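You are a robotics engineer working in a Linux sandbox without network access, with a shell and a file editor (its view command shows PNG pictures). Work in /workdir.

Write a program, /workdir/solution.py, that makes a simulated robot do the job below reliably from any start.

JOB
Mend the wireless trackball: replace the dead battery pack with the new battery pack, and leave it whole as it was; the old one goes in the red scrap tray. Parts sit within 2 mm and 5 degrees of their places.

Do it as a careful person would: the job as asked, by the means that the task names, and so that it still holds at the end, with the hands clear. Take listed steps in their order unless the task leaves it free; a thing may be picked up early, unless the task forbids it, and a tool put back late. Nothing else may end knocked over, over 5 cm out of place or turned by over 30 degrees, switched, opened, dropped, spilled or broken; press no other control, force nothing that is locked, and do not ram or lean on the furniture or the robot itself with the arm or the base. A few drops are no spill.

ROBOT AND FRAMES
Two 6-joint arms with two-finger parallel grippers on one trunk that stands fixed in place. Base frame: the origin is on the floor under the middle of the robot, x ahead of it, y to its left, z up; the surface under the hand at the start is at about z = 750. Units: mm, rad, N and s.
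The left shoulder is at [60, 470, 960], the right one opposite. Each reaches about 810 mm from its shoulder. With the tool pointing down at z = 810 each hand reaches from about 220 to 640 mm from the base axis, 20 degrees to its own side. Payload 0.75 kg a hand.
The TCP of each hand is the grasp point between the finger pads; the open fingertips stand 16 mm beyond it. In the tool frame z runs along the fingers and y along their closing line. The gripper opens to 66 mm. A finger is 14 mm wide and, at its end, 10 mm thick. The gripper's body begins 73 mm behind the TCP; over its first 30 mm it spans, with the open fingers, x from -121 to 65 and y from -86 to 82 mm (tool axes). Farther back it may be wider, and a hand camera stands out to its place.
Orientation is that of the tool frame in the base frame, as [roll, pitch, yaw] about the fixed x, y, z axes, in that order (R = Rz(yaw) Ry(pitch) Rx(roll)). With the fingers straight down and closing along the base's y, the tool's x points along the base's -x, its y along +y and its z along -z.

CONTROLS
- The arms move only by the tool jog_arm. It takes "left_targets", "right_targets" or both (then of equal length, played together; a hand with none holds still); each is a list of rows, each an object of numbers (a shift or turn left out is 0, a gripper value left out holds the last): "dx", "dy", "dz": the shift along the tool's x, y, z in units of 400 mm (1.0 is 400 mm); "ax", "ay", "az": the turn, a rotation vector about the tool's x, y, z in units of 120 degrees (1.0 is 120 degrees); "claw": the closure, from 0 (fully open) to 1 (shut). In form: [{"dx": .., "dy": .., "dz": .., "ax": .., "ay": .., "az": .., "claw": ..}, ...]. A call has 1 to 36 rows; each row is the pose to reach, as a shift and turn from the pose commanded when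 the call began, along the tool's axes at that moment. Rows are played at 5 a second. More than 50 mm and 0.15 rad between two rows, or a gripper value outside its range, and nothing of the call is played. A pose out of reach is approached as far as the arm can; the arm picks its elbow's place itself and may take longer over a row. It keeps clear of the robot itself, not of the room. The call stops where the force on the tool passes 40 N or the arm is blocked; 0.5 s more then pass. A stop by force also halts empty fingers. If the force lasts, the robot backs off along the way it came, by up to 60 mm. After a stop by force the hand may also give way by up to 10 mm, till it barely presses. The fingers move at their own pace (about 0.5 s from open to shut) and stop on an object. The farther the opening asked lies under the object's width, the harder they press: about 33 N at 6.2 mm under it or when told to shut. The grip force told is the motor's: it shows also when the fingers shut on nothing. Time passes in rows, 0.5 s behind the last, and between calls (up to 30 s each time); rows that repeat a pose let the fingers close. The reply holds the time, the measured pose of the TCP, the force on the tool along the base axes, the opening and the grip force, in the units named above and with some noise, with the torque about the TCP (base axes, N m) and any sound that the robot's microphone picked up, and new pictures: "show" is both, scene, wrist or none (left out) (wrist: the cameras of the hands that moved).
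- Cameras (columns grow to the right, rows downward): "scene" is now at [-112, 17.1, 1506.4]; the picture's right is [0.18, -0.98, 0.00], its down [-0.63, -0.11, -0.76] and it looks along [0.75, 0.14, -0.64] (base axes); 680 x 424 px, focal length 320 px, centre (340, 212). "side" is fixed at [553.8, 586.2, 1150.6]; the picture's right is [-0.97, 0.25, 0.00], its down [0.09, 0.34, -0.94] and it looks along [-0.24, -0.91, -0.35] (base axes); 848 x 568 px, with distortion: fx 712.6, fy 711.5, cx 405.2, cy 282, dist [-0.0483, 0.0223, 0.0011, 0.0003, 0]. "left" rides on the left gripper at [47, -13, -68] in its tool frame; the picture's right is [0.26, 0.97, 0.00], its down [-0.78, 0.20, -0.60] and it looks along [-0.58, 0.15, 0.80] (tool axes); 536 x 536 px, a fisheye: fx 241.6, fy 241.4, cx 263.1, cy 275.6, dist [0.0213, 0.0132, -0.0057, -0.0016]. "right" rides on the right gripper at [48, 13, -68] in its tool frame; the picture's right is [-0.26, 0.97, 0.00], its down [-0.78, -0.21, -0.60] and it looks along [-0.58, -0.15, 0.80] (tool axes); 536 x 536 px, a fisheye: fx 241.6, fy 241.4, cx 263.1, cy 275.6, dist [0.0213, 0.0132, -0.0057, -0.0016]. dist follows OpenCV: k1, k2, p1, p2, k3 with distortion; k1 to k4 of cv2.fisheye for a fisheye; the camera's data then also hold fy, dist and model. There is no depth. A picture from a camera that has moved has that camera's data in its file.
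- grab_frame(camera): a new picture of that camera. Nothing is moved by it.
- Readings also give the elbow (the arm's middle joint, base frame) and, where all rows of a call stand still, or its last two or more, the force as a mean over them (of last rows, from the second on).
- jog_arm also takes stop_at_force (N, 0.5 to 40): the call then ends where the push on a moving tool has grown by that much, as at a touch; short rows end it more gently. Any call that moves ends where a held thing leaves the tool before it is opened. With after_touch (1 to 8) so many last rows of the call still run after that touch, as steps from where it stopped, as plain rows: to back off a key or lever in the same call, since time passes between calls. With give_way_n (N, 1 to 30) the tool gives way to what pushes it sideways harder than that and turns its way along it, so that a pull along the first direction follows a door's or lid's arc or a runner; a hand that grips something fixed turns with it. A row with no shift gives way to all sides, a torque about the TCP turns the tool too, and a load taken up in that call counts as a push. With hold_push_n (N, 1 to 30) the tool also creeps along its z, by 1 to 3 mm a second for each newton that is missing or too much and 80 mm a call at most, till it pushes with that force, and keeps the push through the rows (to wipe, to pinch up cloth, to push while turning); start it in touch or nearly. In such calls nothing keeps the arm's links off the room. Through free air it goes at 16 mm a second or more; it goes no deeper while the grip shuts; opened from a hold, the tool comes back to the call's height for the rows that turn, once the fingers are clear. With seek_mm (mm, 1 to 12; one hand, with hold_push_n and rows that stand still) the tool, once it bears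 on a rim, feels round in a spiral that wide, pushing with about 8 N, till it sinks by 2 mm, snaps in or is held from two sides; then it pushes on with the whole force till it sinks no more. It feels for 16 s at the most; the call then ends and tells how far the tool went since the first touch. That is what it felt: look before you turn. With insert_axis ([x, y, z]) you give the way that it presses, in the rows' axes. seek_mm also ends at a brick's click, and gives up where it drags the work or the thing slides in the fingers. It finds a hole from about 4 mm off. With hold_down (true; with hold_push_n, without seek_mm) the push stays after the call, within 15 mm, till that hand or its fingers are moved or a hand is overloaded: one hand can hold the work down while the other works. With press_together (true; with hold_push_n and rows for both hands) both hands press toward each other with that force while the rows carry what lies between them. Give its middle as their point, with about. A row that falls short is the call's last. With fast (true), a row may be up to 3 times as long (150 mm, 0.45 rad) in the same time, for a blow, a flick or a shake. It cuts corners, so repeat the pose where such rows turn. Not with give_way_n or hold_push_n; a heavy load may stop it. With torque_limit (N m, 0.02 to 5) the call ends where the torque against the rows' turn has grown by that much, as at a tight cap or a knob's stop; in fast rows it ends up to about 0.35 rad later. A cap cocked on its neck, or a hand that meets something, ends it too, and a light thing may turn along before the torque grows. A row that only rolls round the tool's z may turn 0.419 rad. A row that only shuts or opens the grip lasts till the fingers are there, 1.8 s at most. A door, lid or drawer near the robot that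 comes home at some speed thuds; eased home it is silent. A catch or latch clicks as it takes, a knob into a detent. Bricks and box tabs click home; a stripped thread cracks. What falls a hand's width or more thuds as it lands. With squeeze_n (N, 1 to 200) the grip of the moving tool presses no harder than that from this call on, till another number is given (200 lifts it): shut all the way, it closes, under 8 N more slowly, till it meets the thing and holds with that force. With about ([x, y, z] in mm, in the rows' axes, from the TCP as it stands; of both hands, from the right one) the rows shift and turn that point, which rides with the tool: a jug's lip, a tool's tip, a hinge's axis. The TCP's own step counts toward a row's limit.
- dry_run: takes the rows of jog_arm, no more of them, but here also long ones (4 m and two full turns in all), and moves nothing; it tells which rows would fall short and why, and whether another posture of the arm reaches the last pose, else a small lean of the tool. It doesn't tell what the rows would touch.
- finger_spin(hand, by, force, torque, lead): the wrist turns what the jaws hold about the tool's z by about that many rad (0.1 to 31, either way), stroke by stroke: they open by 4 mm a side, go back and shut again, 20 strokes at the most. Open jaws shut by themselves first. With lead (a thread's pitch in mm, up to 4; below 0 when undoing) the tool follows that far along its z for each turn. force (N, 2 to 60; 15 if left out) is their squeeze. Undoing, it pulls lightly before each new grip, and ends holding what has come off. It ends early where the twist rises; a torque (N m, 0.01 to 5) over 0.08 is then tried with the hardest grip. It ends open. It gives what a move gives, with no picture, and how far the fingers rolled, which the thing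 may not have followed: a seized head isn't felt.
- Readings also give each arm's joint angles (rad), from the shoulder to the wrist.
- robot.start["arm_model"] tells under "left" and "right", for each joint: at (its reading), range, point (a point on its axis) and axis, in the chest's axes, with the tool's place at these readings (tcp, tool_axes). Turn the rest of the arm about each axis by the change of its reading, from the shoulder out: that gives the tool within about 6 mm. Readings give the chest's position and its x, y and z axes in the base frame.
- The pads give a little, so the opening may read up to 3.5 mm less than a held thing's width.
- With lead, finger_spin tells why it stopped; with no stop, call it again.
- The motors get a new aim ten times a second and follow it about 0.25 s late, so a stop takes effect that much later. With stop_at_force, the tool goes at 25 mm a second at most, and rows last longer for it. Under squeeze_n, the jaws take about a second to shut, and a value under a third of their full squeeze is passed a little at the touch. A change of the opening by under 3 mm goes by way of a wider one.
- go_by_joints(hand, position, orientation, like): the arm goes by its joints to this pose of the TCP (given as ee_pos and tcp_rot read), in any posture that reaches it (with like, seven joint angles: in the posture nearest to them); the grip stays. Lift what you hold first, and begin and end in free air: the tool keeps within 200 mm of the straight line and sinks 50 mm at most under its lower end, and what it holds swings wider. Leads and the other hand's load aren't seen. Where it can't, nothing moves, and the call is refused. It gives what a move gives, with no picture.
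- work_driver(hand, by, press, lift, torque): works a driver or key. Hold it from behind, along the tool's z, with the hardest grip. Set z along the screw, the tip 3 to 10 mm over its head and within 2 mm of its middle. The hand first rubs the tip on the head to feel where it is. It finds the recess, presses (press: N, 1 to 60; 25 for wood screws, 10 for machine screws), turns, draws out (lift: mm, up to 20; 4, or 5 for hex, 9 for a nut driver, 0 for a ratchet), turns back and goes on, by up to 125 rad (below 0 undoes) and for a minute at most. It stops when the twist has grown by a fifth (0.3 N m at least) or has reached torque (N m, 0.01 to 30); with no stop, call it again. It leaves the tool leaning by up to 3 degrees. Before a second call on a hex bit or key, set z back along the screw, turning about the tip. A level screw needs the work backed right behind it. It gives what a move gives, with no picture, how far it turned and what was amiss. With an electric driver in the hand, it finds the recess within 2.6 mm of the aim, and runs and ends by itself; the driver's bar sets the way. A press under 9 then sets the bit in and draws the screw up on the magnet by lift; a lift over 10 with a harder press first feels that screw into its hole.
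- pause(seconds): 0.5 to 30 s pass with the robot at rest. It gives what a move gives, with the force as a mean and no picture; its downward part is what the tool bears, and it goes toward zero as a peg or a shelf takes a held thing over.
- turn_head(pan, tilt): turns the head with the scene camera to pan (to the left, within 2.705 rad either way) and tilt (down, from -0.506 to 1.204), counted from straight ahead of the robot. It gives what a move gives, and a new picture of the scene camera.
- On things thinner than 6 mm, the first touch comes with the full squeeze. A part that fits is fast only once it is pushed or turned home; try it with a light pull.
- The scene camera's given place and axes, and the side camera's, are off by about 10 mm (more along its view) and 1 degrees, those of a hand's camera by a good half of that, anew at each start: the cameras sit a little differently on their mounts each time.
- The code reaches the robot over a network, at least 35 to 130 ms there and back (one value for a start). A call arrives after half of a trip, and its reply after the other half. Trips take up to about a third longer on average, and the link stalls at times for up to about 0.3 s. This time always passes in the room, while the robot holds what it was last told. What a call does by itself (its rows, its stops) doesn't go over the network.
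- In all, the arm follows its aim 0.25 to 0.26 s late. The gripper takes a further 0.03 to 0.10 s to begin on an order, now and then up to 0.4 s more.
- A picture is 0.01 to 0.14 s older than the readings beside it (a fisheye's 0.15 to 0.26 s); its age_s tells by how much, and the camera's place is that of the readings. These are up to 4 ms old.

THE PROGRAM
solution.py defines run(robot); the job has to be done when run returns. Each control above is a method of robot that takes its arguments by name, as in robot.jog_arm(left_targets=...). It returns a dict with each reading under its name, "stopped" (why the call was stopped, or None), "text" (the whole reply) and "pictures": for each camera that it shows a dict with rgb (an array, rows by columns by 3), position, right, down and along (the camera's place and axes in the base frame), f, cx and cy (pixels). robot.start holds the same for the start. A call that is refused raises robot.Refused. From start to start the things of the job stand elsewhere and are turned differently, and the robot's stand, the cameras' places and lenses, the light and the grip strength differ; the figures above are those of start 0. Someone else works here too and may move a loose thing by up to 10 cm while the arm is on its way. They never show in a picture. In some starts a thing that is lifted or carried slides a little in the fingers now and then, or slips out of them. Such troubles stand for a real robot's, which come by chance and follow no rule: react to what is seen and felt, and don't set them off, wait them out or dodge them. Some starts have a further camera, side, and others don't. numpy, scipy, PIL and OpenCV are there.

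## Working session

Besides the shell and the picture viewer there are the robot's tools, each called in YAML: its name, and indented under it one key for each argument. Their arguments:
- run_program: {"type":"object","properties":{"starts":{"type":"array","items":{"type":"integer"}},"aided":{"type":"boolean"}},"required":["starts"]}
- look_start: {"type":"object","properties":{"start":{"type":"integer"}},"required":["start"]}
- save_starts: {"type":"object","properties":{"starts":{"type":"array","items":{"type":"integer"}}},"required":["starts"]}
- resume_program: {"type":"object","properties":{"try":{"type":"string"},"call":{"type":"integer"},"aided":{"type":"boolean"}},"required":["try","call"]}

Start 0 reads:
clock: 0.0
left_ee_pos: [337.5, 107.9, 1042.2]
left_tcp_rot: [3.133, -0.007, 3.141]
left_ft_force: [0.4, 0.0, 0.0]
left_moment: [0.01, 0.03, 0.0]
left_opening: 65.8
left_gripper_force: 0.1
left_joint angles: [0.916, 0.353, 0.0, 1.15, 0.002, 1.653, 0.916]
left_elbow: [159.5, 347.5, 1220.9]
right_ee_pos: [360.3, -211.8, 1046.5]
right_tcp_rot: [-3.135, -0.01, 3.141]
right_ft_force: [0.1, -1.3, 0.8]
right_moment: [-0.01, 0.0, 0.01]
right_opening: 66.2
right_gripper_force: 0.0
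right_joint angles: [0.709, 0.133, 0.0, 1.45, 0.002, 1.573, 0.709]
right_elbow: [133.1, -409.1, 1251.2]
chest position: [0.1, -0.0, 960.0]
chest axes: [[1.0, -0.0002, 0.0], [0.0002, 1.0, 0.0], [0.0, 0.0, 1.0]]
head pan, tilt: [0.178, 0.7]
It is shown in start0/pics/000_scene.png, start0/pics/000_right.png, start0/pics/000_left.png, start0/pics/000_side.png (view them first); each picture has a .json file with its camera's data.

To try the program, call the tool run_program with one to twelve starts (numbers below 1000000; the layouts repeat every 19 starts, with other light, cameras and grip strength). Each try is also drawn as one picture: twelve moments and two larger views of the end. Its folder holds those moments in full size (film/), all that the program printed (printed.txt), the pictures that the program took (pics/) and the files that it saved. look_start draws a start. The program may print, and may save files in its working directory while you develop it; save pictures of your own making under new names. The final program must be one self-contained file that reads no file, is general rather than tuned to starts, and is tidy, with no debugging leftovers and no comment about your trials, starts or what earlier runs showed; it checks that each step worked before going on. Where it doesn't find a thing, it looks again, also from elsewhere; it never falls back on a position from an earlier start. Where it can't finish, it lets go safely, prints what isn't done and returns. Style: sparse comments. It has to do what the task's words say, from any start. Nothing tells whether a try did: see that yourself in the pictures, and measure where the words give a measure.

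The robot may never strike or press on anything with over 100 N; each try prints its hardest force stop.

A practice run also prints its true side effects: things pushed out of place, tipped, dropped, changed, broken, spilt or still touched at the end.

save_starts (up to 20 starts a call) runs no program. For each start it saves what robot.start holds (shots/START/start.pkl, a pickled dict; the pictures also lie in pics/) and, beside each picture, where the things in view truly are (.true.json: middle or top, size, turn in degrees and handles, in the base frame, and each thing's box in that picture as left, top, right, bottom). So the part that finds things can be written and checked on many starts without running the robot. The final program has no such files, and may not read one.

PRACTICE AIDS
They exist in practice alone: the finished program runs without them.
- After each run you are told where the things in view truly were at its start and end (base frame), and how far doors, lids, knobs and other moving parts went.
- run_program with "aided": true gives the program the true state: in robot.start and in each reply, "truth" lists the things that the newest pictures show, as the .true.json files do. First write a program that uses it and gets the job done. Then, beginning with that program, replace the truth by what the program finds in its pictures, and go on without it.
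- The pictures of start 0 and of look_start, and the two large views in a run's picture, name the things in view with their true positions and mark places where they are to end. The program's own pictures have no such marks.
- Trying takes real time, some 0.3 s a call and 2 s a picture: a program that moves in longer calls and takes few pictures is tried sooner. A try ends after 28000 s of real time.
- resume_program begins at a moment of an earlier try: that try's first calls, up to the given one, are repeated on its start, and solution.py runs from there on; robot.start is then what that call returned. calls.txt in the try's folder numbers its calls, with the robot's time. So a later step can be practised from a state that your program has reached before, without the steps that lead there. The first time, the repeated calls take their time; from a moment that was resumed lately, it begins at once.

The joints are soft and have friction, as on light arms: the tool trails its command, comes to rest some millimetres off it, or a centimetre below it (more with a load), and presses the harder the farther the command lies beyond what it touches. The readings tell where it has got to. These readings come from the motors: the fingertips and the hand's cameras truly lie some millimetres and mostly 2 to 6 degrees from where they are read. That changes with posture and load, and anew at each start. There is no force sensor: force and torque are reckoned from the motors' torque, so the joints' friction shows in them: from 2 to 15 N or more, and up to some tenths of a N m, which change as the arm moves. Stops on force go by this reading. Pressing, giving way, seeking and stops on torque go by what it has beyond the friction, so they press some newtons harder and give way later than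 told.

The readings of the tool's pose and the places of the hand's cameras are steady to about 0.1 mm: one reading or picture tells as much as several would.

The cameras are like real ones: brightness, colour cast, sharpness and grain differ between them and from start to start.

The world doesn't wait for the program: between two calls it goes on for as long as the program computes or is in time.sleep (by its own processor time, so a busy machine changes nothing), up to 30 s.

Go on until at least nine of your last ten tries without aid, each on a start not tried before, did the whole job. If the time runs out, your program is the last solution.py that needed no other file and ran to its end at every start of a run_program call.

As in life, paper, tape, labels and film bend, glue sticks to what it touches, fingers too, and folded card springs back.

```bash
cd /workdir; ls -laR . | head -50; cat start0/pics/*.json; nproc; free -g; python3 -V; pip list 2>/dev/null
```

```text
.:
total 16
drwxr-xr-x  4 agent agent 4096 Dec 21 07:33 .
drwxr-xr-x 22 root  root  4096 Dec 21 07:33 ..
drwxr-xr-x  2 agent agent 4096 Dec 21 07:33 pics
drwxr-xr-x  3 agent agent 4096 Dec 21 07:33 start0

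./pics:
total 8
drwxr-xr-x 2 agent agent 4096 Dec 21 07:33 .
drwxr-xr-x 4 agent agent 4096 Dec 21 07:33 ..

./start0:
total 12
drwxr-xr-x 3 agent agent 4096 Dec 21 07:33 .
drwxr-xr-x 4 agent agent 4096 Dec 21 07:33 ..
drwxr-xr-x 2 agent agent 4096 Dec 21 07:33 pics

./start0/pics:
total 1588
drwxr-xr-x 2 agent agent   4096 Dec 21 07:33 .
drwxr-xr-x 3 agent agent   4096 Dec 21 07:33 ..
-rw-r--r-- 1 agent agent    272 Jan  1  1970 000_left.json
-rw-r--r-- 1 agent agent 331881 Jan  1  1970 000_left.png
-rw-r--r-- 1 agent agent    276 Jan  1  1970 000_right.json
-rw-r--r-- 1 agent agent 336633 Jan  1  1970 000_right.png
-rw-r--r-- 1 agent agent    195 Jan  1  1970 000_scene.json
-rw-r--r-- 1 agent agent 398357 Jan  1  1970 000_scene.png
-rw-r--r-- 1 agent agent    274 Jan  1  1970 000_side.json
-rw-r--r-- 1 agent agent 521724 Jan  1  1970 000_side.png
{"position": [291.3, 95.1, 1110.8], "right": [-0.2554, 0.9668, 0.0083], "down": [0.7789, 0.2006, 0.5941], "along": [0.5728, 0.1583, -0.8043], "f": 241.6, "cx": 263.1, "cy": 275.6, "fy": 241.4, "dist": [0.0213, 0.0132, -0.0057, -0.0016], "model": "fisheye", "age_s": 0.174}{"position": [315.1, -199.0, 1114.3], "right": [0.2561, 0.9666, -0.0102], "down": [0.7802, -0.2005, 0.5926], "along": [0.5707, -0.1597, -0.8054], "f": 241.6, "cx": 263.1, "cy": 275.6, "fy": 241.4, "dist": [0.0213, 0.0132, -0.0057, -0.0016], "model": "fisheye", "age_s": 0.229}{"position": [-112.0, 17.1, 1506.4], "right": [0.1773, -0.9842, 0.0], "down": [-0.634, -0.1142, -0.7649], "along": [0.7528, 0.1356, -0.6442], "f": 320.1, "cx": 340.0, "cy": 212.0, "age_s": 0.038}{"position": [553.8, 586.2, 1150.6], "right": [-0.9678, 0.2517, 0.0], "down": [0.0888, 0.3414, -0.9357], "along": [-0.2355, -0.9056, -0.3528], "f": 712.6, "cx": 405.2, "cy": 282.0, "fy": 711.5, "dist":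 [-0.0483, 0.0223, 0.0011, 0.0003, 0], "model": "radial", "age_s": 0.098}2
               total        used        free      shared  buff/cache   available
Mem:               3           0           3           0           0           3
Swap:              0           0           0
Python 3.13.15
```

View /workdir/start0/pics/000_scene.png

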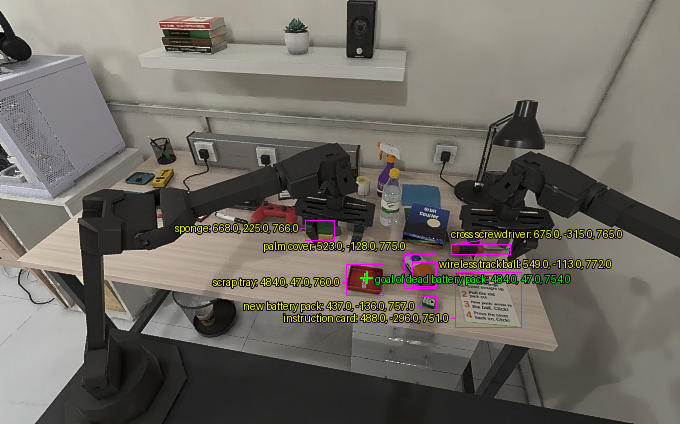

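View /workdir/start0/pics/000_right.png

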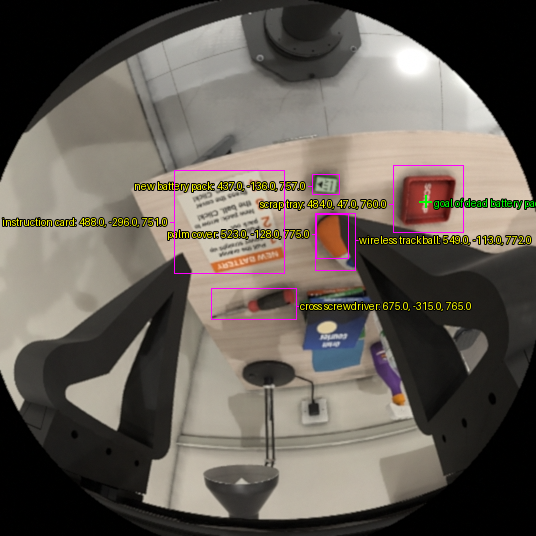

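View /workdir/start0/pics/000_left.png

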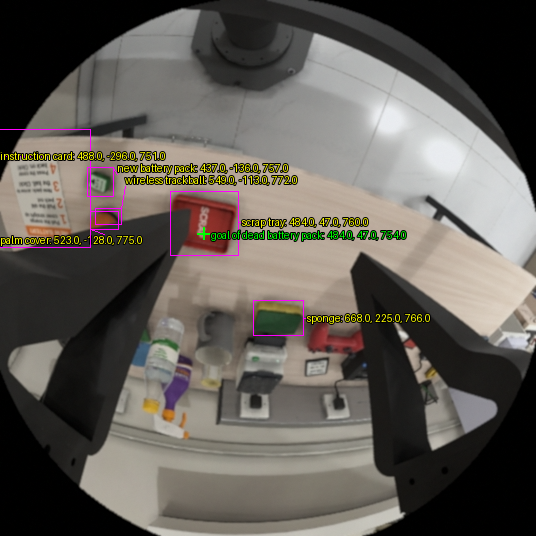

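View /workdir/start0/pics/000_side.png

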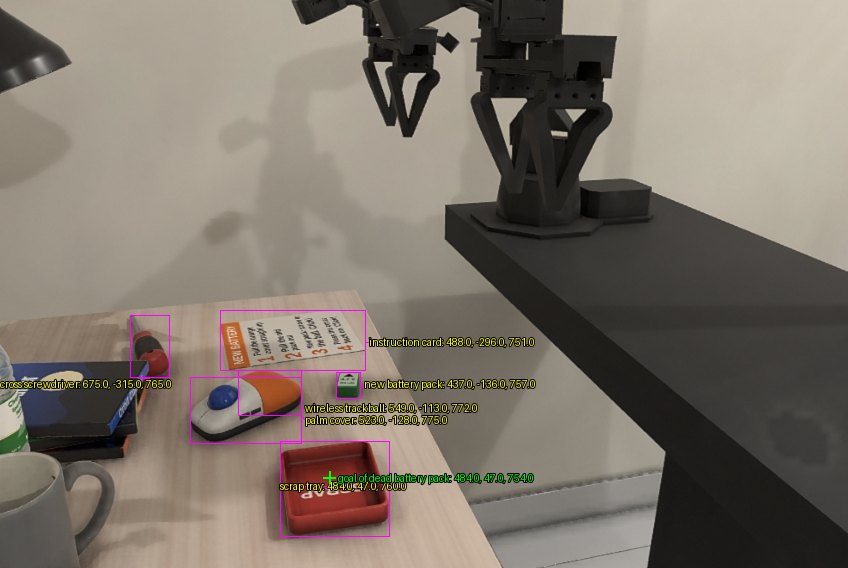

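save_starts:
  starts: [0,1,2,3,4,5,6,7,8,9,10,11,12,13,14,15,16,17,18]

```text
shots/0: start.pkl, pics/000_scene.true.json, pics/000_right.true.json, pics/000_left.true.json, pics/000_side.true.json
shots/1: start.pkl, pics/000_scene.true.json, pics/000_right.true.json, pics/000_left.true.json, pics/000_side.true.json
shots/2: start.pkl, pics/000_scene.true.json, pics/000_right.true.json, pics/000_left.true.json, pics/000_side.true.json
shots/3: start.pkl, pics/000_scene.true.json, pics/000_right.true.json, pics/000_left.true.json, pics/000_side.true.json
shots/4: start.pkl, pics/000_scene.true.json, pics/000_right.true.json, pics/000_left.true.json, pics/000_side.true.json
shots/5: start.pkl, pics/000_scene.true.json, pics/000_right.true.json, pics/000_left.true.json, pics/000_side.true.json
shots/6: start.pkl, pics/000_scene.true.json, pics/000_right.true.json, pics/000_left.true.json, pics/000_side.true.json
shots/7: start.pkl, pics/000_scene.true.json, pics/000_right.true.json, pics/000_left.true.json, pics/000_side.true.json
shots/8: start.pkl, pics/000_scene.true.json, pics/000_right.true.json, pics/000_left.true.json, pics/000_side.true.json
shots/9: start.pkl, pics/000_scene.true.json, pics/000_right.true.json, pics/000_left.true.json, pics/000_side.true.json
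shots/10: start.pkl, pics/000_scene.true.json, pics/000_right.true.json, pics/000_left.true.json, pics/000_side.true.json
shots/11: start.pkl, pics/000_scene.true.json, pics/000_right.true.json, pics/000_left.true.json, pics/000_side.true.json
shots/12: start.pkl, pics/000_scene.true.json, pics/000_right.true.json, pics/000_left.true.json, pics/000_side.true.json
shots/13: start.pkl, pics/000_scene.true.json, pics/000_right.true.json, pics/000_left.true.json, pics/000_side.true.json
shots/14: start.pkl, pics/000_scene.true.json, pics/000_right.true.json, pics/000_left.true.json, pics/000_side.true.json
shots/15: start.pkl, pics/000_scene.true.json, pics/000_right.true.json, pics/000_left.true.json, pics/000_side.true.json
shots/16: start.pkl, pics/000_scene.true.json, pics/000_right.true.json, pics/000_left.true.json, pics/000_side.true.json
shots/17: start.pkl, pics/000_scene.true.json, pics/000_right.true.json, pics/000_left.true.json, pics/000_side.true.json
shots/18: start.pkl, pics/000_scene.true.json, pics/000_right.true.json, pics/000_left.true.json, pics/000_side.true.json
```

```bash
cd /workdir; ls -R shots/0 shots/1; for c in scene right; do cat shots/0/pics/000_$c.true.json; echo; done; python3 -c "
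import pickle
s=pickle.load(open('shots/0/start.pkl','rb'))
for k,v in s.items():
    if k=='pictures':
        for c,p in v.items(): print(c,{a:(b if a!='rgb' else b.shape) for a,b in p.items()})
    else: print(k,repr(v))
"; python3 -c "import numpy,scipy,cv2,PIL;print(numpy.__version__,scipy.__version__,cv2.__version__,PIL.__version__)"; python3 -c "import matplotlib" ; python3 -c "import torch"; which gcc g++ cc
```

```text
shots/0:
pics
start.pkl

shots/0/pics:
000_left.json
000_left.png
000_left.true.json
000_right.json
000_right.png
000_right.true.json
000_scene.json
000_scene.png
000_scene.true.json
000_side.json
000_side.png
000_side.true.json

shots/1:
pics
start.pkl

shots/1/pics:
000_left.json
000_left.png
000_left.true.json
000_right.json
000_right.png
000_right.true.json
000_scene.json
000_scene.png
000_scene.true.json
000_side.json
000_side.png
000_side.true.json
{"time_s": 0.0, "things": [{"name": "wireless trackball", "centre": [549.0, -113.0, 772.0], "size": [58.0, 122.0, 44.0], "yaw": -59.0, "tilt": 0, "foot_top_z": [750.0, 794.0], "box": [404, 254, 435, 288]}, {"name": "new battery pack", "centre": [437.0, -136.0, 757.0], "size": [24.0, 34.0, 14.0], "yaw": 165.0, "tilt": 0, "foot_top_z": [750.0, 764.0], "box": [421, 296, 436, 309]}, {"name": "palm cover", "centre": [523.0, -128.0, 775.0], "size": [58.0, 61.0, 29.0], "yaw": -59.0, "tilt": 0, "foot_top_z": [760.0, 789.0], "box": [412, 262, 436, 286]}, {"name": "red scrap tray", "top": [484.0, 47.0, 754.0], "size": [76.0, 90.0], "yaw": -1.0}, {"name": "scrap tray", "centre": [484.0, 47.0, 760.0], "size": [85.0, 100.0, 20.0], "yaw": -1.0, "tilt": 0, "foot_top_z": [750.0, 770.0], "box": [346, 264, 383, 295]}, {"name": "instruction card", "centre": [488.0, -296.0, 751.0], "size": [140.0, 170.0, 2.0], "yaw":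 -86.0, "tilt": 0, "foot_top_z": [750.0, 751.0], "box": [455, 272, 521, 327]}, {"name": "cross screwdriver", "centre": [675.0, -315.0, 765.0], "size": [204.0, 34.0, 31.0], "yaw": -76.0, "tilt": 0, "foot_top_z": [750.0, 781.0], "handles": [[661.0, -260.0, 765.0]], "box": [451, 244, 510, 254]}, {"name": "sponge", "centre": [668.0, 225.0, 766.0], "corners": [[700.0, 181.0, 753.0], [696.0, 271.0, 753.0], [637.0, 269.0, 767.0], [640.0, 179.0, 779.0]], "top_z": 782.0, "box": [305, 220, 334, 240]}]}
{"time_s": 0.0, "things": [{"name": "wireless trackball", "centre": [549.0, -113.0, 772.0], "size": [58.0, 122.0, 44.0], "yaw": -59.0, "tilt": 0, "foot_top_z": [750.0, 794.0], "box": [315, 213, 355, 270]}, {"name": "new battery pack", "centre": [437.0, -136.0, 757.0], "size": [24.0, 34.0, 14.0], "yaw": 165.0, "tilt": 0, "foot_top_z": [750.0, 764.0], "box": [312, 174, 339, 194]}, {"name": "palm cover", "centre": [523.0, -128.0, 775.0], "size": [58.0, 61.0, 29.0], "yaw": -59.0, "tilt": 0, "foot_top_z": [760.0, 789.0], "box": [316, 214, 348, 258]}, {"name": "red scrap tray", "top": [484.0, 47.0, 754.0], "size": [76.0, 90.0], "yaw": -1.0}, {"name": "scrap tray", "centre": [484.0, 47.0, 760.0], "size": [85.0, 100.0, 20.0], "yaw": -1.0, "tilt": 0, "foot_top_z": [750.0, 770.0], "box": [393, 165, 463, 232]}, {"name": "instruction card", "centre": [488.0, -296.0, 751.0], "size": [140.0, 170.0, 2.0], "yaw": -86.0, "tilt": 0, "foot_top_z": [750.0, 751.0], "box": [174, 170, 284, 273]}, {"name": "cross screwdriver", "centre": [675.0, -315.0, 765.0], "size": [204.0, 34.0, 31.0], "yaw": -76.0, "tilt": 0, "foot_top_z": [750.0, 781.0], "handles": [[661.0, -260.0, 765.0]], "box": [211, 288, 296, 319]}, {"name": "sponge", "centre": [668.0, 225.0, 766.0], "corners": [[700.0, 181.0, 753.0], [696.0, 271.0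, 753.0], [637.0, 269.0, 767.0], [640.0, 179.0, 779.0]], "top_z": 782.0}]}
stopped None
text 'clock: 0.0\nleft_ee_pos: [337.5, 107.9, 1042.2]\nleft_tcp_rot: [3.133, -0.007, 3.141]\nleft_ft_force: [0.4, 0.0, 0.0]\nleft_moment: [0.01, 0.03, 0.0]\nleft_opening: 65.8\nleft_gripper_force: 0.1\nleft_joint angles: [0.916, 0.353, 0.0, 1.15, 0.002, 1.653, 0.916]\nleft_elbow: [159.5, 347.5, 1220.9]\nright_ee_pos: [360.3, -211.8, 1046.5]\nright_tcp_rot: [-3.135, -0.01, 3.141]\nright_ft_force: [0.1, -1.3, 0.8]\nright_moment: [-0.01, 0.0, 0.01]\nright_opening: 66.2\nright_gripper_force: 0.0\nright_joint angles: [0.709, 0.133, 0.0, 1.45, 0.002, 1.573, 0.709]\nright_elbow: [133.1, -409.1, 1251.2]\nchest position: [0.1, -0.0, 960.0]\nchest axes: [[1.0, -0.0002, 0.0], [0.0002, 1.0, 0.0], [0.0, 0.0, 1.0]]\nhead pan, tilt: [0.178, 0.7]'
clock 0.0
left_ee_pos [337.5, 107.9, 1042.2]
left_tcp_rot [3.133, -0.007, 3.141]
left_ft_force [0.4, 0.0, 0.0]
left_moment [0.01, 0.03, 0.0]
left_opening 65.8
left_gripper_force 0.1
left_joint angles [0.916, 0.353, 0.0, 1.15, 0.002, 1.653, 0.916]
left_elbow [159.5, 347.5, 1220.9]
right_ee_pos [360.3, -211.8, 1046.5]
right_tcp_rot [-3.135, -0.01, 3.141]
right_ft_force [0.1, -1.3, 0.8]
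right_moment [-0.01, 0.0, 0.01]
right_opening 66.2
right_gripper_force 0.0
right_joint angles [0.709, 0.133, 0.0, 1.45, 0.002, 1.573, 0.709]
right_elbow [133.1, -409.1, 1251.2]
chest position [0.1, -0.0, 960.0]
chest axes [[1.0, -0.0002, 0.0], [0.0002, 1.0, 0.0], [0.0, 0.0, 1.0]]
head pan, tilt [0.178, 0.7]
scene {'position': array([-112. ,   17.1, 1506.4]), 'right': array([ 0.1773, -0.9842,  0.    ]), 'down': array([-0.634 , -0.1142, -0.7649]), 'along': array([ 0.7528,  0.1356, -0.6442]), 'f': 320.1, 'cx': 340.0, 'cy': 212.0, 'age_s': 0.038, 'rgb': (424, 680, 3)}
right {'position': array([ 315.1, -199. , 1114.3]), 'right': array([ 0.2561,  0.9666, -0.0102]), 'down': array([ 0.7802, -0.2005,  0.5926]), 'along': array([ 0.5707, -0.1597, -0.8054]), 'f': 241.6, 'cx': 263.1, 'cy': 275.6, 'fy': 241.4, 'dist': array([ 0.0213,  0.0132, -0.0057, -0.0016]), 'model': 'fisheye', 'age_s': 0.229, 'rgb': (536, 536, 3)}
left {'position': array([ 291.3,   95.1, 1110.8]), 'right': array([-0.2554,  0.9668,  0.0083]), 'down': array([0.7789, 0.2006, 0.5941]), 'along': array([ 0.5728,  0.1583, -0.8043]), 'f': 241.6, 'cx': 263.1, 'cy': 275.6, 'fy': 241.4, 'dist': array([ 0.0213,  0.0132, -0.0057, -0.0016]), 'model': 'fisheye', 'age_s': 0.174, 'rgb': (536, 536, 3)}
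side {'position': array([ 553.8,  586.2, 1150.6]), 'right': array([-0.9678,  0.2517,  0.    ]), 'down': array([ 0.0888,  0.3414, -0.9357]), 'along': array([-0.2355, -0.9056, -0.3528]), 'f': 712.6, 'cx': 405.2, 'cy': 282.0, 'fy': 711.5, 'dist': array([-0.0483,  0.0223,  0.0011,  0.0003,  0.    ]), 'model': 'radial', 'age_s': 0.098, 'rgb': (568, 848, 3)}
arm_model {'left': {'at': [0.91647, 0.35186, 0.0, 1.14947, 0.00087, 1.65283, 0.9156], 'range': [[-3.05433, 3.05433], [-1.81514, 1.22173], [0.0, 0.0], [0.03491, 3.10669], [-3.05433, 3.05433], [-1.8326, 2.19911], [-3.05433, 3.05433]], 'point': [[60.0, 470.0, -48.0], [60.0, 470.0, 0.0], [60.0, 470.0, 0.0], [156.9, 343.6, 261.1], [278.4, 185.3, 275.0], [339.1, 106.2, 281.9], [338.2, 107.1, 177.2]], 'axis': [[0.0, 0.0, -1.0], [0.7935, 0.6086, 0.0], [0.0, 0.0, 0.0], [0.7935, 0.6086, 0.0], [-0.6072, 0.7915, -0.0694], [0.7935, 0.6086, -0.0009], [0.0084, -0.0095, 0.9999]], 'slides': [False, False, False, False, False, False, False], 'tcp': [337.5, 108.1, 82.2], 'tool_axes': [[-1.0, 0.0002, 0.0076], [0.0002, 1.0, 0.0095], [-0.0076, 0.0095, -0.9999]]}, 'right': {'at': [0.70895, 0.1323, 0.0, 1.44967, 0.00209, 1.57184, 0.70773], 'range': [[-3.05433, 3.05433], [-1.81514, 1.22173], [0.0, 0.0], [0.03491, 3.10669], [-3.05433, 3.05433], [-1.8326, 2.19911], [-3.05433, 3.05433]], 'point': [[60.0, -470.0, -48.1], [60.0, -470.0, 0.0], [60.0, -470.0, 0.0], [134.9, -405.8, 289.5], [286.6, -275.6, 287.3], [362.5, -210.5, 286.1], [361.4, -211.2, 181.4]], 'axis': [[0.0, 0.0, 1.0], [-0.6511, 0.759, 0.0], [0.0, 0.0, 0.0], [-0.6511, 0.759, 0.0], [0.759, 0.651, -0.0113], [-0.6511, 0.759, 0.0021], [-0.0107, -0.0064, -0.9999]], 'slides': [False, False, False, False, False, False, False], 'tcp': [360.5, -211.8, 86.4], 'tool_axes': [[-1.0, -0.0004, 0.0099],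 [-0.0004, 1.0, -0.0064], [-0.0099, -0.0064, -0.9999]]}}
2.3.5 1.16.1 4.12.0 12.3.0Traceback (most recent call last):
  File "<string>", line 1, in <module>
    import matplotlib
ModuleNotFoundError: No module named 'matplotlib'
Traceback (most recent call last):
  File "<string>", line 1, in <module>
    import torch
ModuleNotFoundError: No module named 'torch'
which: no gcc in (/usr/local/sbin:/usr/local/bin:/usr/sbin:/usr/bin:/sbin:/bin)
which: no g++ in (/usr/local/sbin:/usr/local/bin:/usr/sbin:/usr/bin:/sbin:/bin)
which: no cc in (/usr/local/sbin:/usr/local/bin:/usr/sbin:/usr/bin:/sbin:/bin)
```

```bash
cd /workdir; mkdir -p v; cat > summ.py <<'E'
import pickle,json,glob,numpy as np
from PIL import Image
for i in range(19):
    s=pickle.load(open(f'shots/{i}/start.pkl','rb'))
    th={}
    for f in glob.glob(f'shots/{i}/pics/*.true.json'):
        for t in json.load(open(f))['things']: th[t['name']]=t
    print(i,list(s['pictures']),s['left_ee_pos'],s['right_ee_pos'],s['head pan, tilt'],s['pictures']['scene']['position'],s['pictures']['scene']['f'],s['pictures']['right']['f'],s['pictures']['right']['rgb'].shape)
    for n,t in th.items():
        print('    ',n,t.get('centre',t.get('top')),t.get('size'),t.get('yaw'),t.get('foot_top_z'))
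ims=[Image.open(f'shots/{i}/pics/000_scene.png') for i in range(19)]
for k in range(0,19,6):
    W=Image.new('RGB',(680*2,424*3))
    for j,im in enumerate(ims[k:k+6]): W.paste(im,(j%2*680,j//2*424))
    W.save(f'v/scenes{k}.png')
E
python3 summ.py
```

```text
0 ['scene', 'right', 'left', 'side'] [337.5, 107.9, 1042.2] [360.3, -211.8, 1046.5] [0.178, 0.7] [-112.    17.1 1506.4] 320.1 241.6 (536, 536, 3)
     wireless trackball [549.0, -113.0, 772.0] [58.0, 122.0, 44.0] -59.0 [750.0, 794.0]
     new battery pack [437.0, -136.0, 757.0] [24.0, 34.0, 14.0] 165.0 [750.0, 764.0]
     palm cover [523.0, -128.0, 775.0] [58.0, 61.0, 29.0] -59.0 [760.0, 789.0]
     red scrap tray [484.0, 47.0, 754.0] [76.0, 90.0] -1.0 None
     scrap tray [484.0, 47.0, 760.0] [85.0, 100.0, 20.0] -1.0 [750.0, 770.0]
     instruction card [488.0, -296.0, 751.0] [140.0, 170.0, 2.0] -86.0 [750.0, 751.0]
     cross screwdriver [675.0, -315.0, 765.0] [204.0, 34.0, 31.0] -76.0 [750.0, 781.0]
     sponge [668.0, 225.0, 766.0] None None None
1 ['scene', 'right', 'left', 'side'] [272.2, 100.9, 1078.7] [272.8, -98.5, 1063.8] [0.232, 1.049] [-135.    17.  1476.3] 344.0 241.6 (536, 536, 3)
     wireless trackball [448.0, 42.0, 772.0] [58.0, 122.0, 44.0] -95.0 [750.0, 794.0]
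     new battery pack [335.0, 37.0, 757.0] [24.0, 34.0, 14.0] -126.0 [750.0, 764.0]
     palm cover [417.0, 44.0, 775.0] [58.0, 61.0, 29.0] -95.0 [760.0, 789.0]
     red scrap tray [390.0, -135.0, 754.0] [76.0, 90.0] -90.0 None
     scrap tray [390.0, -135.0, 760.0] [85.0, 100.0, 20.0] -90.0 [750.0, 770.0]
     instruction card [391.0, -284.0, 751.0] [140.0, 170.0, 2.0] -106.0 [750.0, 751.0]
     lid [670.0, 45.0, 960.0] [32.0, 32.0, 13.0] -90.0 [953.0, 966.0]
     mug [610.0, 145.0, 797.0] [116.0, 78.0, 95.0] -150.0 [750.0, 845.0]
2 ['scene', 'right', 'left', 'side'] [272.3, 99.6, 1058.7] [334.8, -114.9, 1043.7] [0.19, 1.019] [-132.    14.5 1478.5] 338.9 241.6 (536, 536, 3)
     wireless trackball [401.0, 5.0, 772.0] [58.0, 122.0, 44.0] -91.0 [750.0, 794.0]
     new battery pack [318.0, 109.0, 757.0] [24.0, 34.0, 14.0] -27.0 [750.0, 764.0]
     palm cover [370.0, 6.0, 775.0] [58.0, 61.0, 29.0] -91.0 [760.0, 789.0]
     red scrap tray [390.0, -135.0, 754.0] [76.0, 90.0] -90.0 None
     scrap tray [390.0, -135.0, 760.0] [85.0, 100.0, 20.0] -90.0 [750.0, 770.0]
     instruction card [432.0, -303.0, 751.0] [140.0, 170.0, 2.0] -91.0 [750.0, 751.0]
     lid [670.0, 45.0, 960.0] [32.0, 32.0, 13.0] -90.0 [953.0, 966.0]
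     cross screwdriver [575.0, -265.0, 765.0] [204.0, 34.0, 31.0] -76.0 [750.0, 781.0]
     game case [650.0, -80.0, 757.0] [135.0, 170.0, 14.0] -95.0 [750.0, 764.0]
     water bottle [670.0, 45.0, 856.0] [64.0, 64.0, 213.0] -90.0 [750.0, 963.0]
     mug [610.0, 145.0, 797.0] [116.0, 78.0, 95.0] -150.0 [750.0, 845.0]
3 ['scene', 'right', 'left', 'side'] [321.8, 148.6, 1048.8] [278.1, -83.8, 1059.7] [0.356, 0.902] [-127.6   29.5 1488. ] 301.7 241.6 (536, 536, 3)
     wireless trackball [383.0, 10.0, 772.0] [58.0, 122.0, 44.0] -124.0 [750.0, 794.0]
     new battery pack [392.0, 152.0, 757.0] [24.0, 34.0, 14.0] 169.0 [750.0, 764.0]
     palm cover [358.0, 27.0, 775.0] [58.0, 61.0, 29.0] -124.0 [760.0, 789.0]
     red scrap tray [390.0, -135.0, 754.0] [76.0, 90.0] -90.0 None
     scrap tray [390.0, -135.0, 760.0] [85.0, 100.0, 20.0] -90.0 [750.0, 770.0]
     lid [670.0, 45.0, 960.0] [32.0, 32.0, 13.0] -90.0 [953.0, 966.0]
     instruction card [375.0, -270.0, 751.0] [140.0, 170.0, 2.0] -92.0 [750.0, 751.0]
     mug [610.0, 145.0, 797.0] [116.0, 78.0, 95.0] -150.0 [750.0, 845.0]
     sponge [568.0, 275.0, 766.0] None None None
     water bottle [670.0, 45.0, 856.0] [64.0, 64.0, 213.0] -90.0 [750.0, 963.0]
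4 ['scene', 'right', 'left', 'side'] [337.4, 107.9, 1020.6] [311.1, -169.9, 1061.5] [-0.506, 0.96] [-136.3  -39.2 1483.3] 282.6 241.6 (536, 536, 3)
     wireless trackball [450.0, -55.0, 772.0] [58.0, 122.0, 44.0] -88.0 [750.0, 794.0]
     new battery pack [397.0, 98.0, 757.0] [24.0, 34.0, 14.0] 83.0 [750.0, 764.0]
     palm cover [419.0, -56.0, 775.0] [58.0, 61.0, 29.0] -88.0 [760.0, 789.0]
     red scrap tray [440.0, -185.0, 754.0] [76.0, 90.0] -90.0 None
     scrap tray [440.0, -185.0, 760.0] [85.0, 100.0, 20.0] -90.0 [750.0, 770.0]
     instruction card [432.0, -350.0, 751.0] [140.0, 170.0, 2.0] -97.0 [750.0, 751.0]
     sponge [618.0, 225.0, 766.0] None None None
     lid [720.0, -5.0, 960.0] [32.0, 32.0, 13.0] -90.0 [953.0, 966.0]
     mug [660.0, 95.0, 797.0] [116.0, 78.0, 95.0] -150.0 [750.0, 845.0]
     water bottle [720.0, -5.0, 856.0] [64.0, 64.0, 213.0] -90.0 [750.0, 963.0]
5 ['scene', 'right', 'left', 'side'] [334.9, 113.6, 988.7] [310.8, -170.6, 1071.6] [-0.086, 0.855] [-119.5   -7.4 1492.1] 337.0 241.6 (536, 536, 3)
     wireless trackball [481.0, -56.0, 772.0] [58.0, 122.0, 44.0] -88.0 [750.0, 794.0]
     new battery pack [518.0, 12.0, 757.0] [24.0, 34.0, 14.0] -159.0 [750.0, 764.0]
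     palm cover [450.0, -58.0, 775.0] [58.0, 61.0, 29.0] -88.0 [760.0, 789.0]
     red scrap tray [440.0, -185.0, 754.0] [76.0, 90.0] -90.0 None
     scrap tray [440.0, -185.0, 760.0] [85.0, 100.0, 20.0] -90.0 [750.0, 770.0]
     sponge [618.0, 225.0, 766.0] None None None
     mug [660.0, 95.0, 797.0] [116.0, 78.0, 95.0] -150.0 [750.0, 845.0]
     instruction card [473.0, -332.0, 751.0] [140.0, 170.0, 2.0] -94.0 [750.0, 751.0]
     lid [720.0, -5.0, 960.0] [32.0, 32.0, 13.0] -90.0 [953.0, 966.0]
     water bottle [720.0, -5.0, 856.0] [64.0, 64.0, 213.0] -90.0 [750.0, 963.0]
     print button [732.0, 204.0, 803.0] None None None
6 ['scene', 'right', 'left', 'side'] [348.9, 230.8, 1090.0] [327.5, -135.0, 1036.6] [-0.155, 1.159] [-142.7  -10.  1468.8] 281.0 241.6 (536, 536, 3)
     wireless trackball [395.0, 40.0, 772.0] [58.0, 122.0, 44.0] -93.0 [750.0, 794.0]
     new battery pack [322.0, 136.0, 757.0] [24.0, 34.0, 14.0] -139.0 [750.0, 764.0]
     palm cover [364.0, 41.0, 775.0] [58.0, 61.0, 29.0] -93.0 [760.0, 789.0]
     red scrap tray [332.0, -86.0, 754.0] [76.0, 90.0] -21.0 None
     scrap tray [332.0, -86.0, 760.0] [85.0, 100.0, 20.0] -21.0 [750.0, 770.0]
     instruction card [359.0, -254.0, 751.0] [140.0, 170.0, 2.0] -91.0 [750.0, 751.0]
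     lid [620.0, 45.0, 960.0] [32.0, 32.0, 13.0] -90.0 [953.0, 966.0]
     cross screwdriver [525.0, -265.0, 765.0] [204.0, 34.0, 31.0] -76.0 [750.0, 781.0]
     sponge [518.0, 275.0, 766.0] None None None
     game case [600.0, -80.0, 757.0] [135.0, 170.0, 14.0] -95.0 [750.0, 764.0]
     mug [560.0, 145.0, 797.0] [116.0, 78.0, 95.0] -150.0 [750.0, 845.0]
     water bottle [620.0, 45.0, 856.0] [64.0, 64.0, 213.0] -90.0 [750.0, 963.0]
     print button [632.0, 254.0, 803.0] None None None
     red game controller right stick [571.0, 419.0, 801.0] None None None
7 ['scene', 'right', 'left', 'side'] [279.2, 79.7, 1080.6] [397.4, -266.8, 1042.6] [-0.447, 0.923] [-131.9  -35.9 1486.2] 262.4 241.6 (536, 536, 3)
     wireless trackball [378.0, -26.0, 772.0] [58.0, 122.0, 44.0] -116.0 [750.0, 794.0]
     new battery pack [398.0, 65.0, 757.0] [24.0, 34.0, 14.0] 44.0 [750.0, 764.0]
     palm cover [351.0, -13.0, 775.0] [58.0, 61.0, 29.0] -116.0 [760.0, 789.0]
     red scrap tray [355.0, -184.0, 754.0] [76.0, 90.0] -40.0 None
     scrap tray [355.0, -184.0, 760.0] [85.0, 100.0, 20.0] -40.0 [750.0, 770.0]
     instruction card [354.0, -373.0, 751.0] [140.0, 170.0, 2.0] -102.0 [750.0, 751.0]
     lid [620.0, -55.0, 960.0] [32.0, 32.0, 13.0] -90.0 [953.0, 966.0]
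     cross screwdriver [525.0, -365.0, 765.0] [204.0, 34.0, 31.0] -76.0 [750.0, 781.0]
     game case [600.0, -180.0, 757.0] [135.0, 170.0, 14.0] -95.0 [750.0, 764.0]
     water bottle [620.0, -55.0, 856.0] [64.0, 64.0, 213.0] -90.0 [750.0, 963.0]
     sponge [518.0, 175.0, 766.0] None None None
     mug [560.0, 45.0, 797.0] [116.0, 78.0, 95.0] -150.0 [750.0, 845.0]
8 ['scene', 'right', 'left', 'side'] [263.7, 121.5, 1078.8] [381.1, -171.9, 995.2] [0.234, 1.126] [-141.1   15.7 1470.8] 301.7 241.6 (536, 536, 3)
     wireless trackball [439.0, -1.0, 772.0] [58.0, 122.0, 44.0] -91.0 [750.0, 794.0]
     new battery pack [467.0, 143.0, 757.0] [24.0, 34.0, 14.0] 2.0 [750.0, 764.0]
     palm cover [409.0, 0.0, 775.0] [58.0, 61.0, 29.0] -91.0 [760.0, 789.0]
     red scrap tray [390.0, -135.0, 754.0] [76.0, 90.0] -90.0 None
     scrap tray [390.0, -135.0, 760.0] [85.0, 100.0, 20.0] -90.0 [750.0, 770.0]
     instruction card [389.0, -301.0, 751.0] [140.0, 170.0, 2.0] -92.0 [750.0, 751.0]
     cross screwdriver [575.0, -265.0, 765.0] [204.0, 34.0, 31.0] -76.0 [750.0, 781.0]
     game case [650.0, -80.0, 757.0] [135.0, 170.0, 14.0] -95.0 [750.0, 764.0]
     lid [670.0, 45.0, 960.0] [32.0, 32.0, 13.0] -90.0 [953.0, 966.0]
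     water bottle [670.0, 45.0, 856.0] [64.0, 64.0, 213.0] -90.0 [750.0, 963.0]
     mug [610.0, 145.0, 797.0] [116.0, 78.0, 95.0] -150.0 [750.0, 845.0]
9 ['scene', 'right', 'left', 'side'] [334.0, 119.6, 1045.7] [391.3, -259.6, 1059.7] [0.227, 1.14] [-142.    15.  1470.1] 323.4 241.6 (536, 536, 3)
     wireless trackball [411.0, -33.0, 772.0] [58.0, 122.0, 44.0] -100.0 [750.0, 794.0]
     new battery pack [349.0, 63.0, 757.0] [24.0, 34.0, 14.0] -125.0 [750.0, 764.0]
     palm cover [381.0, -27.0, 775.0] [58.0, 61.0, 29.0] -100.0 [760.0, 789.0]
     red scrap tray [390.0, -135.0, 754.0] [76.0, 90.0] -90.0 None
     instruction card [402.0, -293.0, 751.0] [140.0, 170.0, 2.0] -95.0 [750.0, 751.0]
     scrap tray [390.0, -135.0, 760.0] [85.0, 100.0, 20.0] -90.0 [750.0, 770.0]
     cross screwdriver [575.0, -265.0, 765.0] [204.0, 34.0, 31.0] -76.0 [750.0, 781.0]
     lid [670.0, 45.0, 960.0] [32.0, 32.0, 13.0] -90.0 [953.0, 966.0]
     mug [610.0, 145.0, 797.0] [116.0, 78.0, 95.0] -150.0 [750.0, 845.0]
     sponge [568.0, 275.0, 766.0] None None None
     water bottle [670.0, 45.0, 856.0] [64.0, 64.0, 213.0] -90.0 [750.0, 963.0]
     game case [650.0, -80.0, 757.0] [135.0, 170.0, 14.0] -95.0 [750.0, 764.0]
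     print button [682.0, 254.0, 803.0] None None None
10 ['scene', 'right', 'left', 'side'] [287.2, 36.8, 1057.3] [334.6, -299.7, 1025.9] [0.058, 0.965] [-126.7    4.6 1482.9] 340.1 241.6 (536, 536, 3)
     wireless trackball [346.0, -65.0, 772.0] [58.0, 122.0, 44.0] -131.0 [750.0, 794.0]
     new battery pack [231.0, -43.0, 757.0] [24.0, 34.0, 14.0] -88.0 [750.0, 764.0]
     palm cover [323.0, -45.0, 775.0] [58.0, 61.0, 29.0] -131.0 [760.0, 789.0]
     red scrap tray [290.0, -185.0, 754.0] [76.0, 90.0] -90.0 None
     instruction card [327.0, -317.0, 751.0] [140.0, 170.0, 2.0] -91.0 [750.0, 751.0]
     scrap tray [290.0, -185.0, 760.0] [85.0, 100.0, 20.0] -90.0 [750.0, 770.0]
     cross screwdriver [475.0, -315.0, 765.0] [204.0, 34.0, 31.0] -76.0 [750.0, 781.0]
     lid [570.0, -5.0, 960.0] [32.0, 32.0, 13.0] -90.0 [953.0, 966.0]
     mug [510.0, 95.0, 797.0] [116.0, 78.0, 95.0] -150.0 [750.0, 845.0]
     water bottle [570.0, -5.0, 856.0] [64.0, 64.0, 213.0] -90.0 [750.0, 963.0]
     game case [550.0, -130.0, 757.0] [135.0, 170.0, 14.0] -95.0 [750.0, 764.0]
     sponge [468.0, 225.0, 766.0] None None None
     print button [582.0, 204.0, 803.0] None None None
     desk lamp [701.0, -340.0, 978.0] [170.0, 374.0, 456.0] -90.0 [750.0, 1206.0]
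11 ['scene', 'right', 'left', 'side'] [370.3, 195.1, 1025.8] [392.8, -142.4, 967.3] [0.157, 1.1] [-137.8   11.  1472.8] 299.6 241.6 (536, 536, 3)
     wireless trackball [326.0, -31.0, 772.0] [58.0, 122.0, 44.0] -54.0 [750.0, 794.0]
     new battery pack [303.0, 225.0, 757.0] [24.0, 34.0, 14.0] -38.0 [750.0, 764.0]
     palm cover [301.0, -49.0, 775.0] [58.0, 61.0, 29.0] -54.0 [760.0, 789.0]
     red scrap tray [267.0, 99.0, 754.0] [76.0, 90.0] 3.0 None
     instruction card [349.0, -232.0, 751.0] [140.0, 170.0, 2.0] -110.0 [750.0, 751.0]
     cross screwdriver [525.0, -265.0, 765.0] [204.0, 34.0, 31.0] -76.0 [750.0, 781.0]
     game case [600.0, -80.0, 757.0] [135.0, 170.0, 14.0] -95.0 [750.0, 764.0]
     lid [620.0, 45.0, 960.0] [32.0, 32.0, 13.0] -90.0 [953.0, 966.0]
     scrap tray [267.0, 99.0, 760.0] [85.0, 100.0, 20.0] 3.0 [750.0, 770.0]
     sponge [518.0, 275.0, 766.0] None None None
     mug [560.0, 145.0, 797.0] [116.0, 78.0, 95.0] -150.0 [750.0, 845.0]
     water bottle [620.0, 45.0, 856.0] [64.0, 64.0, 213.0] -90.0 [750.0, 963.0]
     print button [632.0, 254.0, 803.0] None None None
     red game controller button 2 [591.0, 382.0, 789.0] None None None
12 ['scene', 'right', 'left', 'side'] [365.7, 203.1, 1003.1] [324.7, -141.3, 1010.4] [0.164, 1.176] [-144.4   10.4 1467.6] 328.3 241.6 (536, 536, 3)
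     wireless trackball [297.0, 78.0, 772.0] [58.0, 122.0, 44.0] -96.0 [750.0, 794.0]
     new battery pack [413.0, -62.0, 757.0] [24.0, 34.0, 14.0] 47.0 [750.0, 764.0]
     palm cover [266.0, 81.0, 775.0] [58.0, 61.0, 29.0] -96.0 [760.0, 789.0]
     red scrap tray [290.0, -135.0, 754.0] [76.0, 90.0] -90.0 None
     scrap tray [290.0, -135.0, 760.0] [85.0, 100.0, 20.0] -90.0 [750.0, 770.0]
     lid [570.0, 45.0, 960.0] [32.0, 32.0, 13.0] -90.0 [953.0, 966.0]
     sponge [468.0, 275.0, 766.0] None None None
     mug [510.0, 145.0, 797.0] [116.0, 78.0, 95.0] -150.0 [750.0, 845.0]
     print button [582.0, 254.0, 803.0] None None None
     instruction card [308.0, -302.0, 751.0] [140.0, 170.0, 2.0] -89.0 [750.0, 751.0]
     water bottle [570.0, 45.0, 856.0] [64.0, 64.0, 213.0] -90.0 [750.0, 963.0]
     cross screwdriver [475.0, -265.0, 765.0] [204.0, 34.0, 31.0] -76.0 [750.0, 781.0]
     game case [550.0, -86.0, 785.0] [135.0, 170.0, 14.0] -101.0 [778.0, 792.0]
     red game controller button 3 [530.0, 393.0, 791.0] None None None
     red game controller button 2 [541.0, 382.0, 789.0] None None None
     red game controller right stick [521.0, 419.0, 801.0] None None None
13 ['scene', 'right', 'left', 'side'] [286.9, 45.9, 1059.7] [352.2, -225.7, 1021.9] [0.176, 1.084] [-136.8   12.5 1473.9] 310.4 241.6 (536, 536, 3)
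     wireless trackball [406.0, -59.0, 772.0] [58.0, 122.0, 44.0] -104.0 [750.0, 794.0]
     new battery pack [269.0, -28.0, 757.0] [24.0, 34.0, 14.0] 163.0 [750.0, 764.0]
     palm cover [376.0, -52.0, 775.0] [58.0, 61.0, 29.0] -104.0 [760.0, 789.0]
     red scrap tray [340.0, -185.0, 754.0] [76.0, 90.0] -90.0 None
     scrap tray [340.0, -185.0, 760.0] [85.0, 100.0, 20.0] -90.0 [750.0, 770.0]
     instruction card [363.0, -328.0, 751.0] [140.0, 170.0, 2.0] -95.0 [750.0, 751.0]
     cross screwdriver [525.0, -315.0, 765.0] [204.0, 34.0, 31.0] -76.0 [750.0, 781.0]
     lid [620.0, -5.0, 960.0] [32.0, 32.0, 13.0] -90.0 [953.0, 966.0]
     game case [600.0, -130.0, 757.0] [135.0, 170.0, 14.0] -95.0 [750.0, 764.0]
     mug [560.0, 95.0, 797.0] [116.0, 78.0, 95.0] -150.0 [750.0, 845.0]
     water bottle [620.0, -5.0, 856.0] [64.0, 64.0, 213.0] -90.0 [750.0, 963.0]
     sponge [518.0, 225.0, 766.0] None None None
14 ['scene', 'right', 'left', 'side'] [271.0, 103.1, 1080.8] [316.0, -160.6, 1094.5] [0.063, 1.026] [-131.3    4.8 1478.1] 306.5 241.6 (536, 536, 3)
     wireless trackball [420.0, -36.0, 772.0] [58.0, 122.0, 44.0] -96.0 [750.0, 794.0]
     new battery pack [431.0, 93.0, 757.0] [24.0, 34.0, 14.0] -172.0 [750.0, 764.0]
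     palm cover [390.0, -33.0, 775.0] [58.0, 61.0, 29.0] -96.0 [760.0, 789.0]
     red scrap tray [288.0, -97.0, 754.0] [76.0, 90.0] -177.0 None
     scrap tray [288.0, -97.0, 760.0] [85.0, 100.0, 20.0] -177.0 [750.0, 770.0]
     lid [620.0, -5.0, 960.0] [32.0, 32.0, 13.0] -90.0 [953.0, 966.0]
     instruction card [343.0, -358.0, 751.0] [140.0, 170.0, 2.0] -90.0 [750.0, 751.0]
     mug [560.0, 95.0, 797.0] [116.0, 78.0, 95.0] -150.0 [750.0, 845.0]
     sponge [518.0, 225.0, 766.0] None None None
     cross screwdriver [525.0, -315.0, 765.0] [204.0, 34.0, 31.0] -76.0 [750.0, 781.0]
     game case [600.0, -130.0, 757.0] [135.0, 170.0, 14.0] -95.0 [750.0, 764.0]
     water bottle [620.0, -5.0, 856.0] [64.0, 64.0, 213.0] -90.0 [750.0, 963.0]
15 ['scene', 'right', 'left', 'side'] [414.7, 266.7, 1021.2] [330.5, -126.2, 1033.9] [-0.339, 0.831] [-122.7  -29.7 1494.3] 303.6 241.6 (536, 536, 3)
     wireless trackball [373.0, 33.0, 772.0] [58.0, 122.0, 44.0] -110.0 [750.0, 794.0]
     new battery pack [305.0, 207.0, 757.0] [24.0, 34.0, 14.0] 49.0 [750.0, 764.0]
     palm cover [345.0, 43.0, 775.0] [58.0, 61.0, 29.0] -110.0 [760.0, 789.0]
     red scrap tray [340.0, -135.0, 754.0] [76.0, 90.0] -90.0 None
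     sponge [518.0, 275.0, 766.0] None None None
     scrap tray [340.0, -135.0, 760.0] [85.0, 100.0, 20.0] -90.0 [750.0, 770.0]
     mug [560.0, 145.0, 797.0] [116.0, 78.0, 95.0] -150.0 [750.0, 845.0]
     print button [632.0, 254.0, 803.0] None None None
     red game controller right stick [571.0, 419.0, 801.0] None None None
     lid [620.0, 45.0, 960.0] [32.0, 32.0, 13.0] -90.0 [953.0, 966.0]
     instruction card [344.0, -290.0, 751.0] [140.0, 170.0, 2.0] -90.0 [750.0, 751.0]
     red game controller direction pad [570.0, 471.0, 794.0] None None None
     red game controller [557.0, 445.0, 771.0] [164.0, 113.0, 46.0] -90.0 [737.0, 804.0]
     label printer lid [709.0, 280.0, 833.0] None None None
     water bottle [620.0, 45.0, 856.0] [64.0, 64.0, 213.0] -90.0 [750.0, 963.0]
     cross screwdriver [525.0, -265.0, 765.0] [204.0, 34.0, 31.0] -76.0 [750.0, 781.0]
16 ['scene', 'right', 'left', 'side'] [312.3, 167.0, 1071.9] [275.0, -93.5, 1071.5] [-0.113, 1.031] [-131.9   -8.6 1477.7] 299.8 241.6 (536, 536, 3)
     wireless trackball [384.0, 119.0, 772.0] [58.0, 122.0, 44.0] -38.0 [750.0, 794.0]
     new battery pack [323.0, 6.0, 757.0] [24.0, 34.0, 14.0] 60.0 [750.0, 764.0]
     palm cover [365.0, 95.0, 775.0] [58.0, 61.0, 29.0] -38.0 [760.0, 789.0]
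     red scrap tray [298.0, -100.0, 754.0] [76.0, 90.0] 10.0 None
     scrap tray [298.0, -100.0, 760.0] [85.0, 100.0, 20.0] 10.0 [750.0, 770.0]
     lid [620.0, -5.0, 960.0] [32.0, 32.0, 13.0] -90.0 [953.0, 966.0]
     sponge [518.0, 225.0, 766.0] None None None
     instruction card [347.0, -282.0, 751.0] [140.0, 170.0, 2.0] -81.0 [750.0, 751.0]
     mug [560.0, 95.0, 797.0] [116.0, 78.0, 95.0] -150.0 [750.0, 845.0]
     print button [632.0, 204.0, 803.0] None None None
     water bottle [620.0, -5.0, 856.0] [64.0, 64.0, 213.0] -90.0 [750.0, 963.0]
     red game controller right stick [571.0, 369.0, 801.0] None None None
     game case [600.0, -133.0, 771.0] [135.0, 170.0, 14.0] -84.0 [764.0, 778.0]
17 ['scene', 'right', 'left', 'side'] [375.6, 183.6, 994.2] [320.9, -149.2, 1012.5] [0.106, 1.093] [-136.9    7.5 1473.1] 276.4 241.6 (536, 536, 3)
     wireless trackball [453.0, 62.0, 772.0] [58.0, 122.0, 44.0] -82.0 [750.0, 794.0]
     new battery pack [358.0, -76.0, 757.0] [24.0, 34.0, 14.0] -7.0 [750.0, 764.0]
     palm cover [423.0, 58.0, 775.0] [58.0, 61.0, 29.0] -82.0 [760.0, 789.0]
     red scrap tray [351.0, -182.0, 754.0] [76.0, 90.0] 9.0 None
     scrap tray [351.0, -182.0, 760.0] [85.0, 100.0, 20.0] 9.0 [750.0, 770.0]
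     sponge [568.0, 175.0, 766.0] None None None
     instruction card [391.0, -338.0, 751.0] [140.0, 170.0, 2.0] -84.0 [750.0, 751.0]
     red game controller right stick [621.0, 319.0, 801.0] None None None
     mug [610.0, 45.0, 797.0] [116.0, 78.0, 95.0] -150.0 [750.0, 845.0]
     lid [670.0, -55.0, 960.0] [32.0, 32.0, 13.0] -90.0 [953.0, 966.0]
     print button [682.0, 154.0, 803.0] None None None
     red game controller [607.0, 345.0, 771.0] [164.0, 113.0, 46.0] -90.0 [737.0, 804.0]
     red game controller direction pad [619.0, 371.0, 794.0] None None None
     red game controller left stick [644.0, 397.0, 796.0] None None None
     game case [650.0, -186.0, 785.0] [135.0, 170.0, 14.0] -101.0 [778.0, 792.0]
     water bottle [670.0, -55.0, 856.0] [64.0, 64.0, 213.0] -90.0 [750.0, 963.0]
18 ['scene', 'right', 'left', 'side'] [270.7, 104.9, 1059.9] [399.3, -120.9, 967.4] [-0.014, 0.963] [-1.2650e+02 -1.1000e+00  1.4829e+03] 334.1 241.6 (536, 536, 3)
     wireless trackball [448.0, 96.0, 772.0] [58.0, 122.0, 44.0] -15.0 [750.0, 794.0]
     new battery pack [536.0, -37.0, 757.0] [24.0, 34.0, 14.0] -53.0 [750.0, 764.0]
     palm cover [440.0, 67.0, 775.0] [58.0, 61.0, 29.0] -15.0 [760.0, 789.0]
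     red scrap tray [460.0, -195.0, 754.0] [76.0, 90.0] 19.0 None
     scrap tray [460.0, -195.0, 760.0] [85.0, 100.0, 20.0] 19.0 [750.0, 770.0]
     lid [720.0, -55.0, 960.0] [32.0, 32.0, 13.0] -90.0 [953.0, 966.0]
     water bottle [720.0, -55.0, 856.0] [64.0, 64.0, 213.0] -90.0 [750.0, 963.0]
     game case [700.0, -180.0, 757.0] [135.0, 170.0, 14.0] -95.0 [750.0, 764.0]
     instruction card [446.0, -406.0, 751.0] [140.0, 170.0, 2.0] -91.0 [750.0, 751.0]
     mug [660.0, 45.0, 797.0] [116.0, 78.0, 95.0] -150.0 [750.0, 845.0]
     cross screwdriver [625.0, -365.0, 765.0] [204.0, 34.0, 31.0] -76.0 [750.0, 781.0]
     sponge [618.0, 175.0, 766.0] None None None
```

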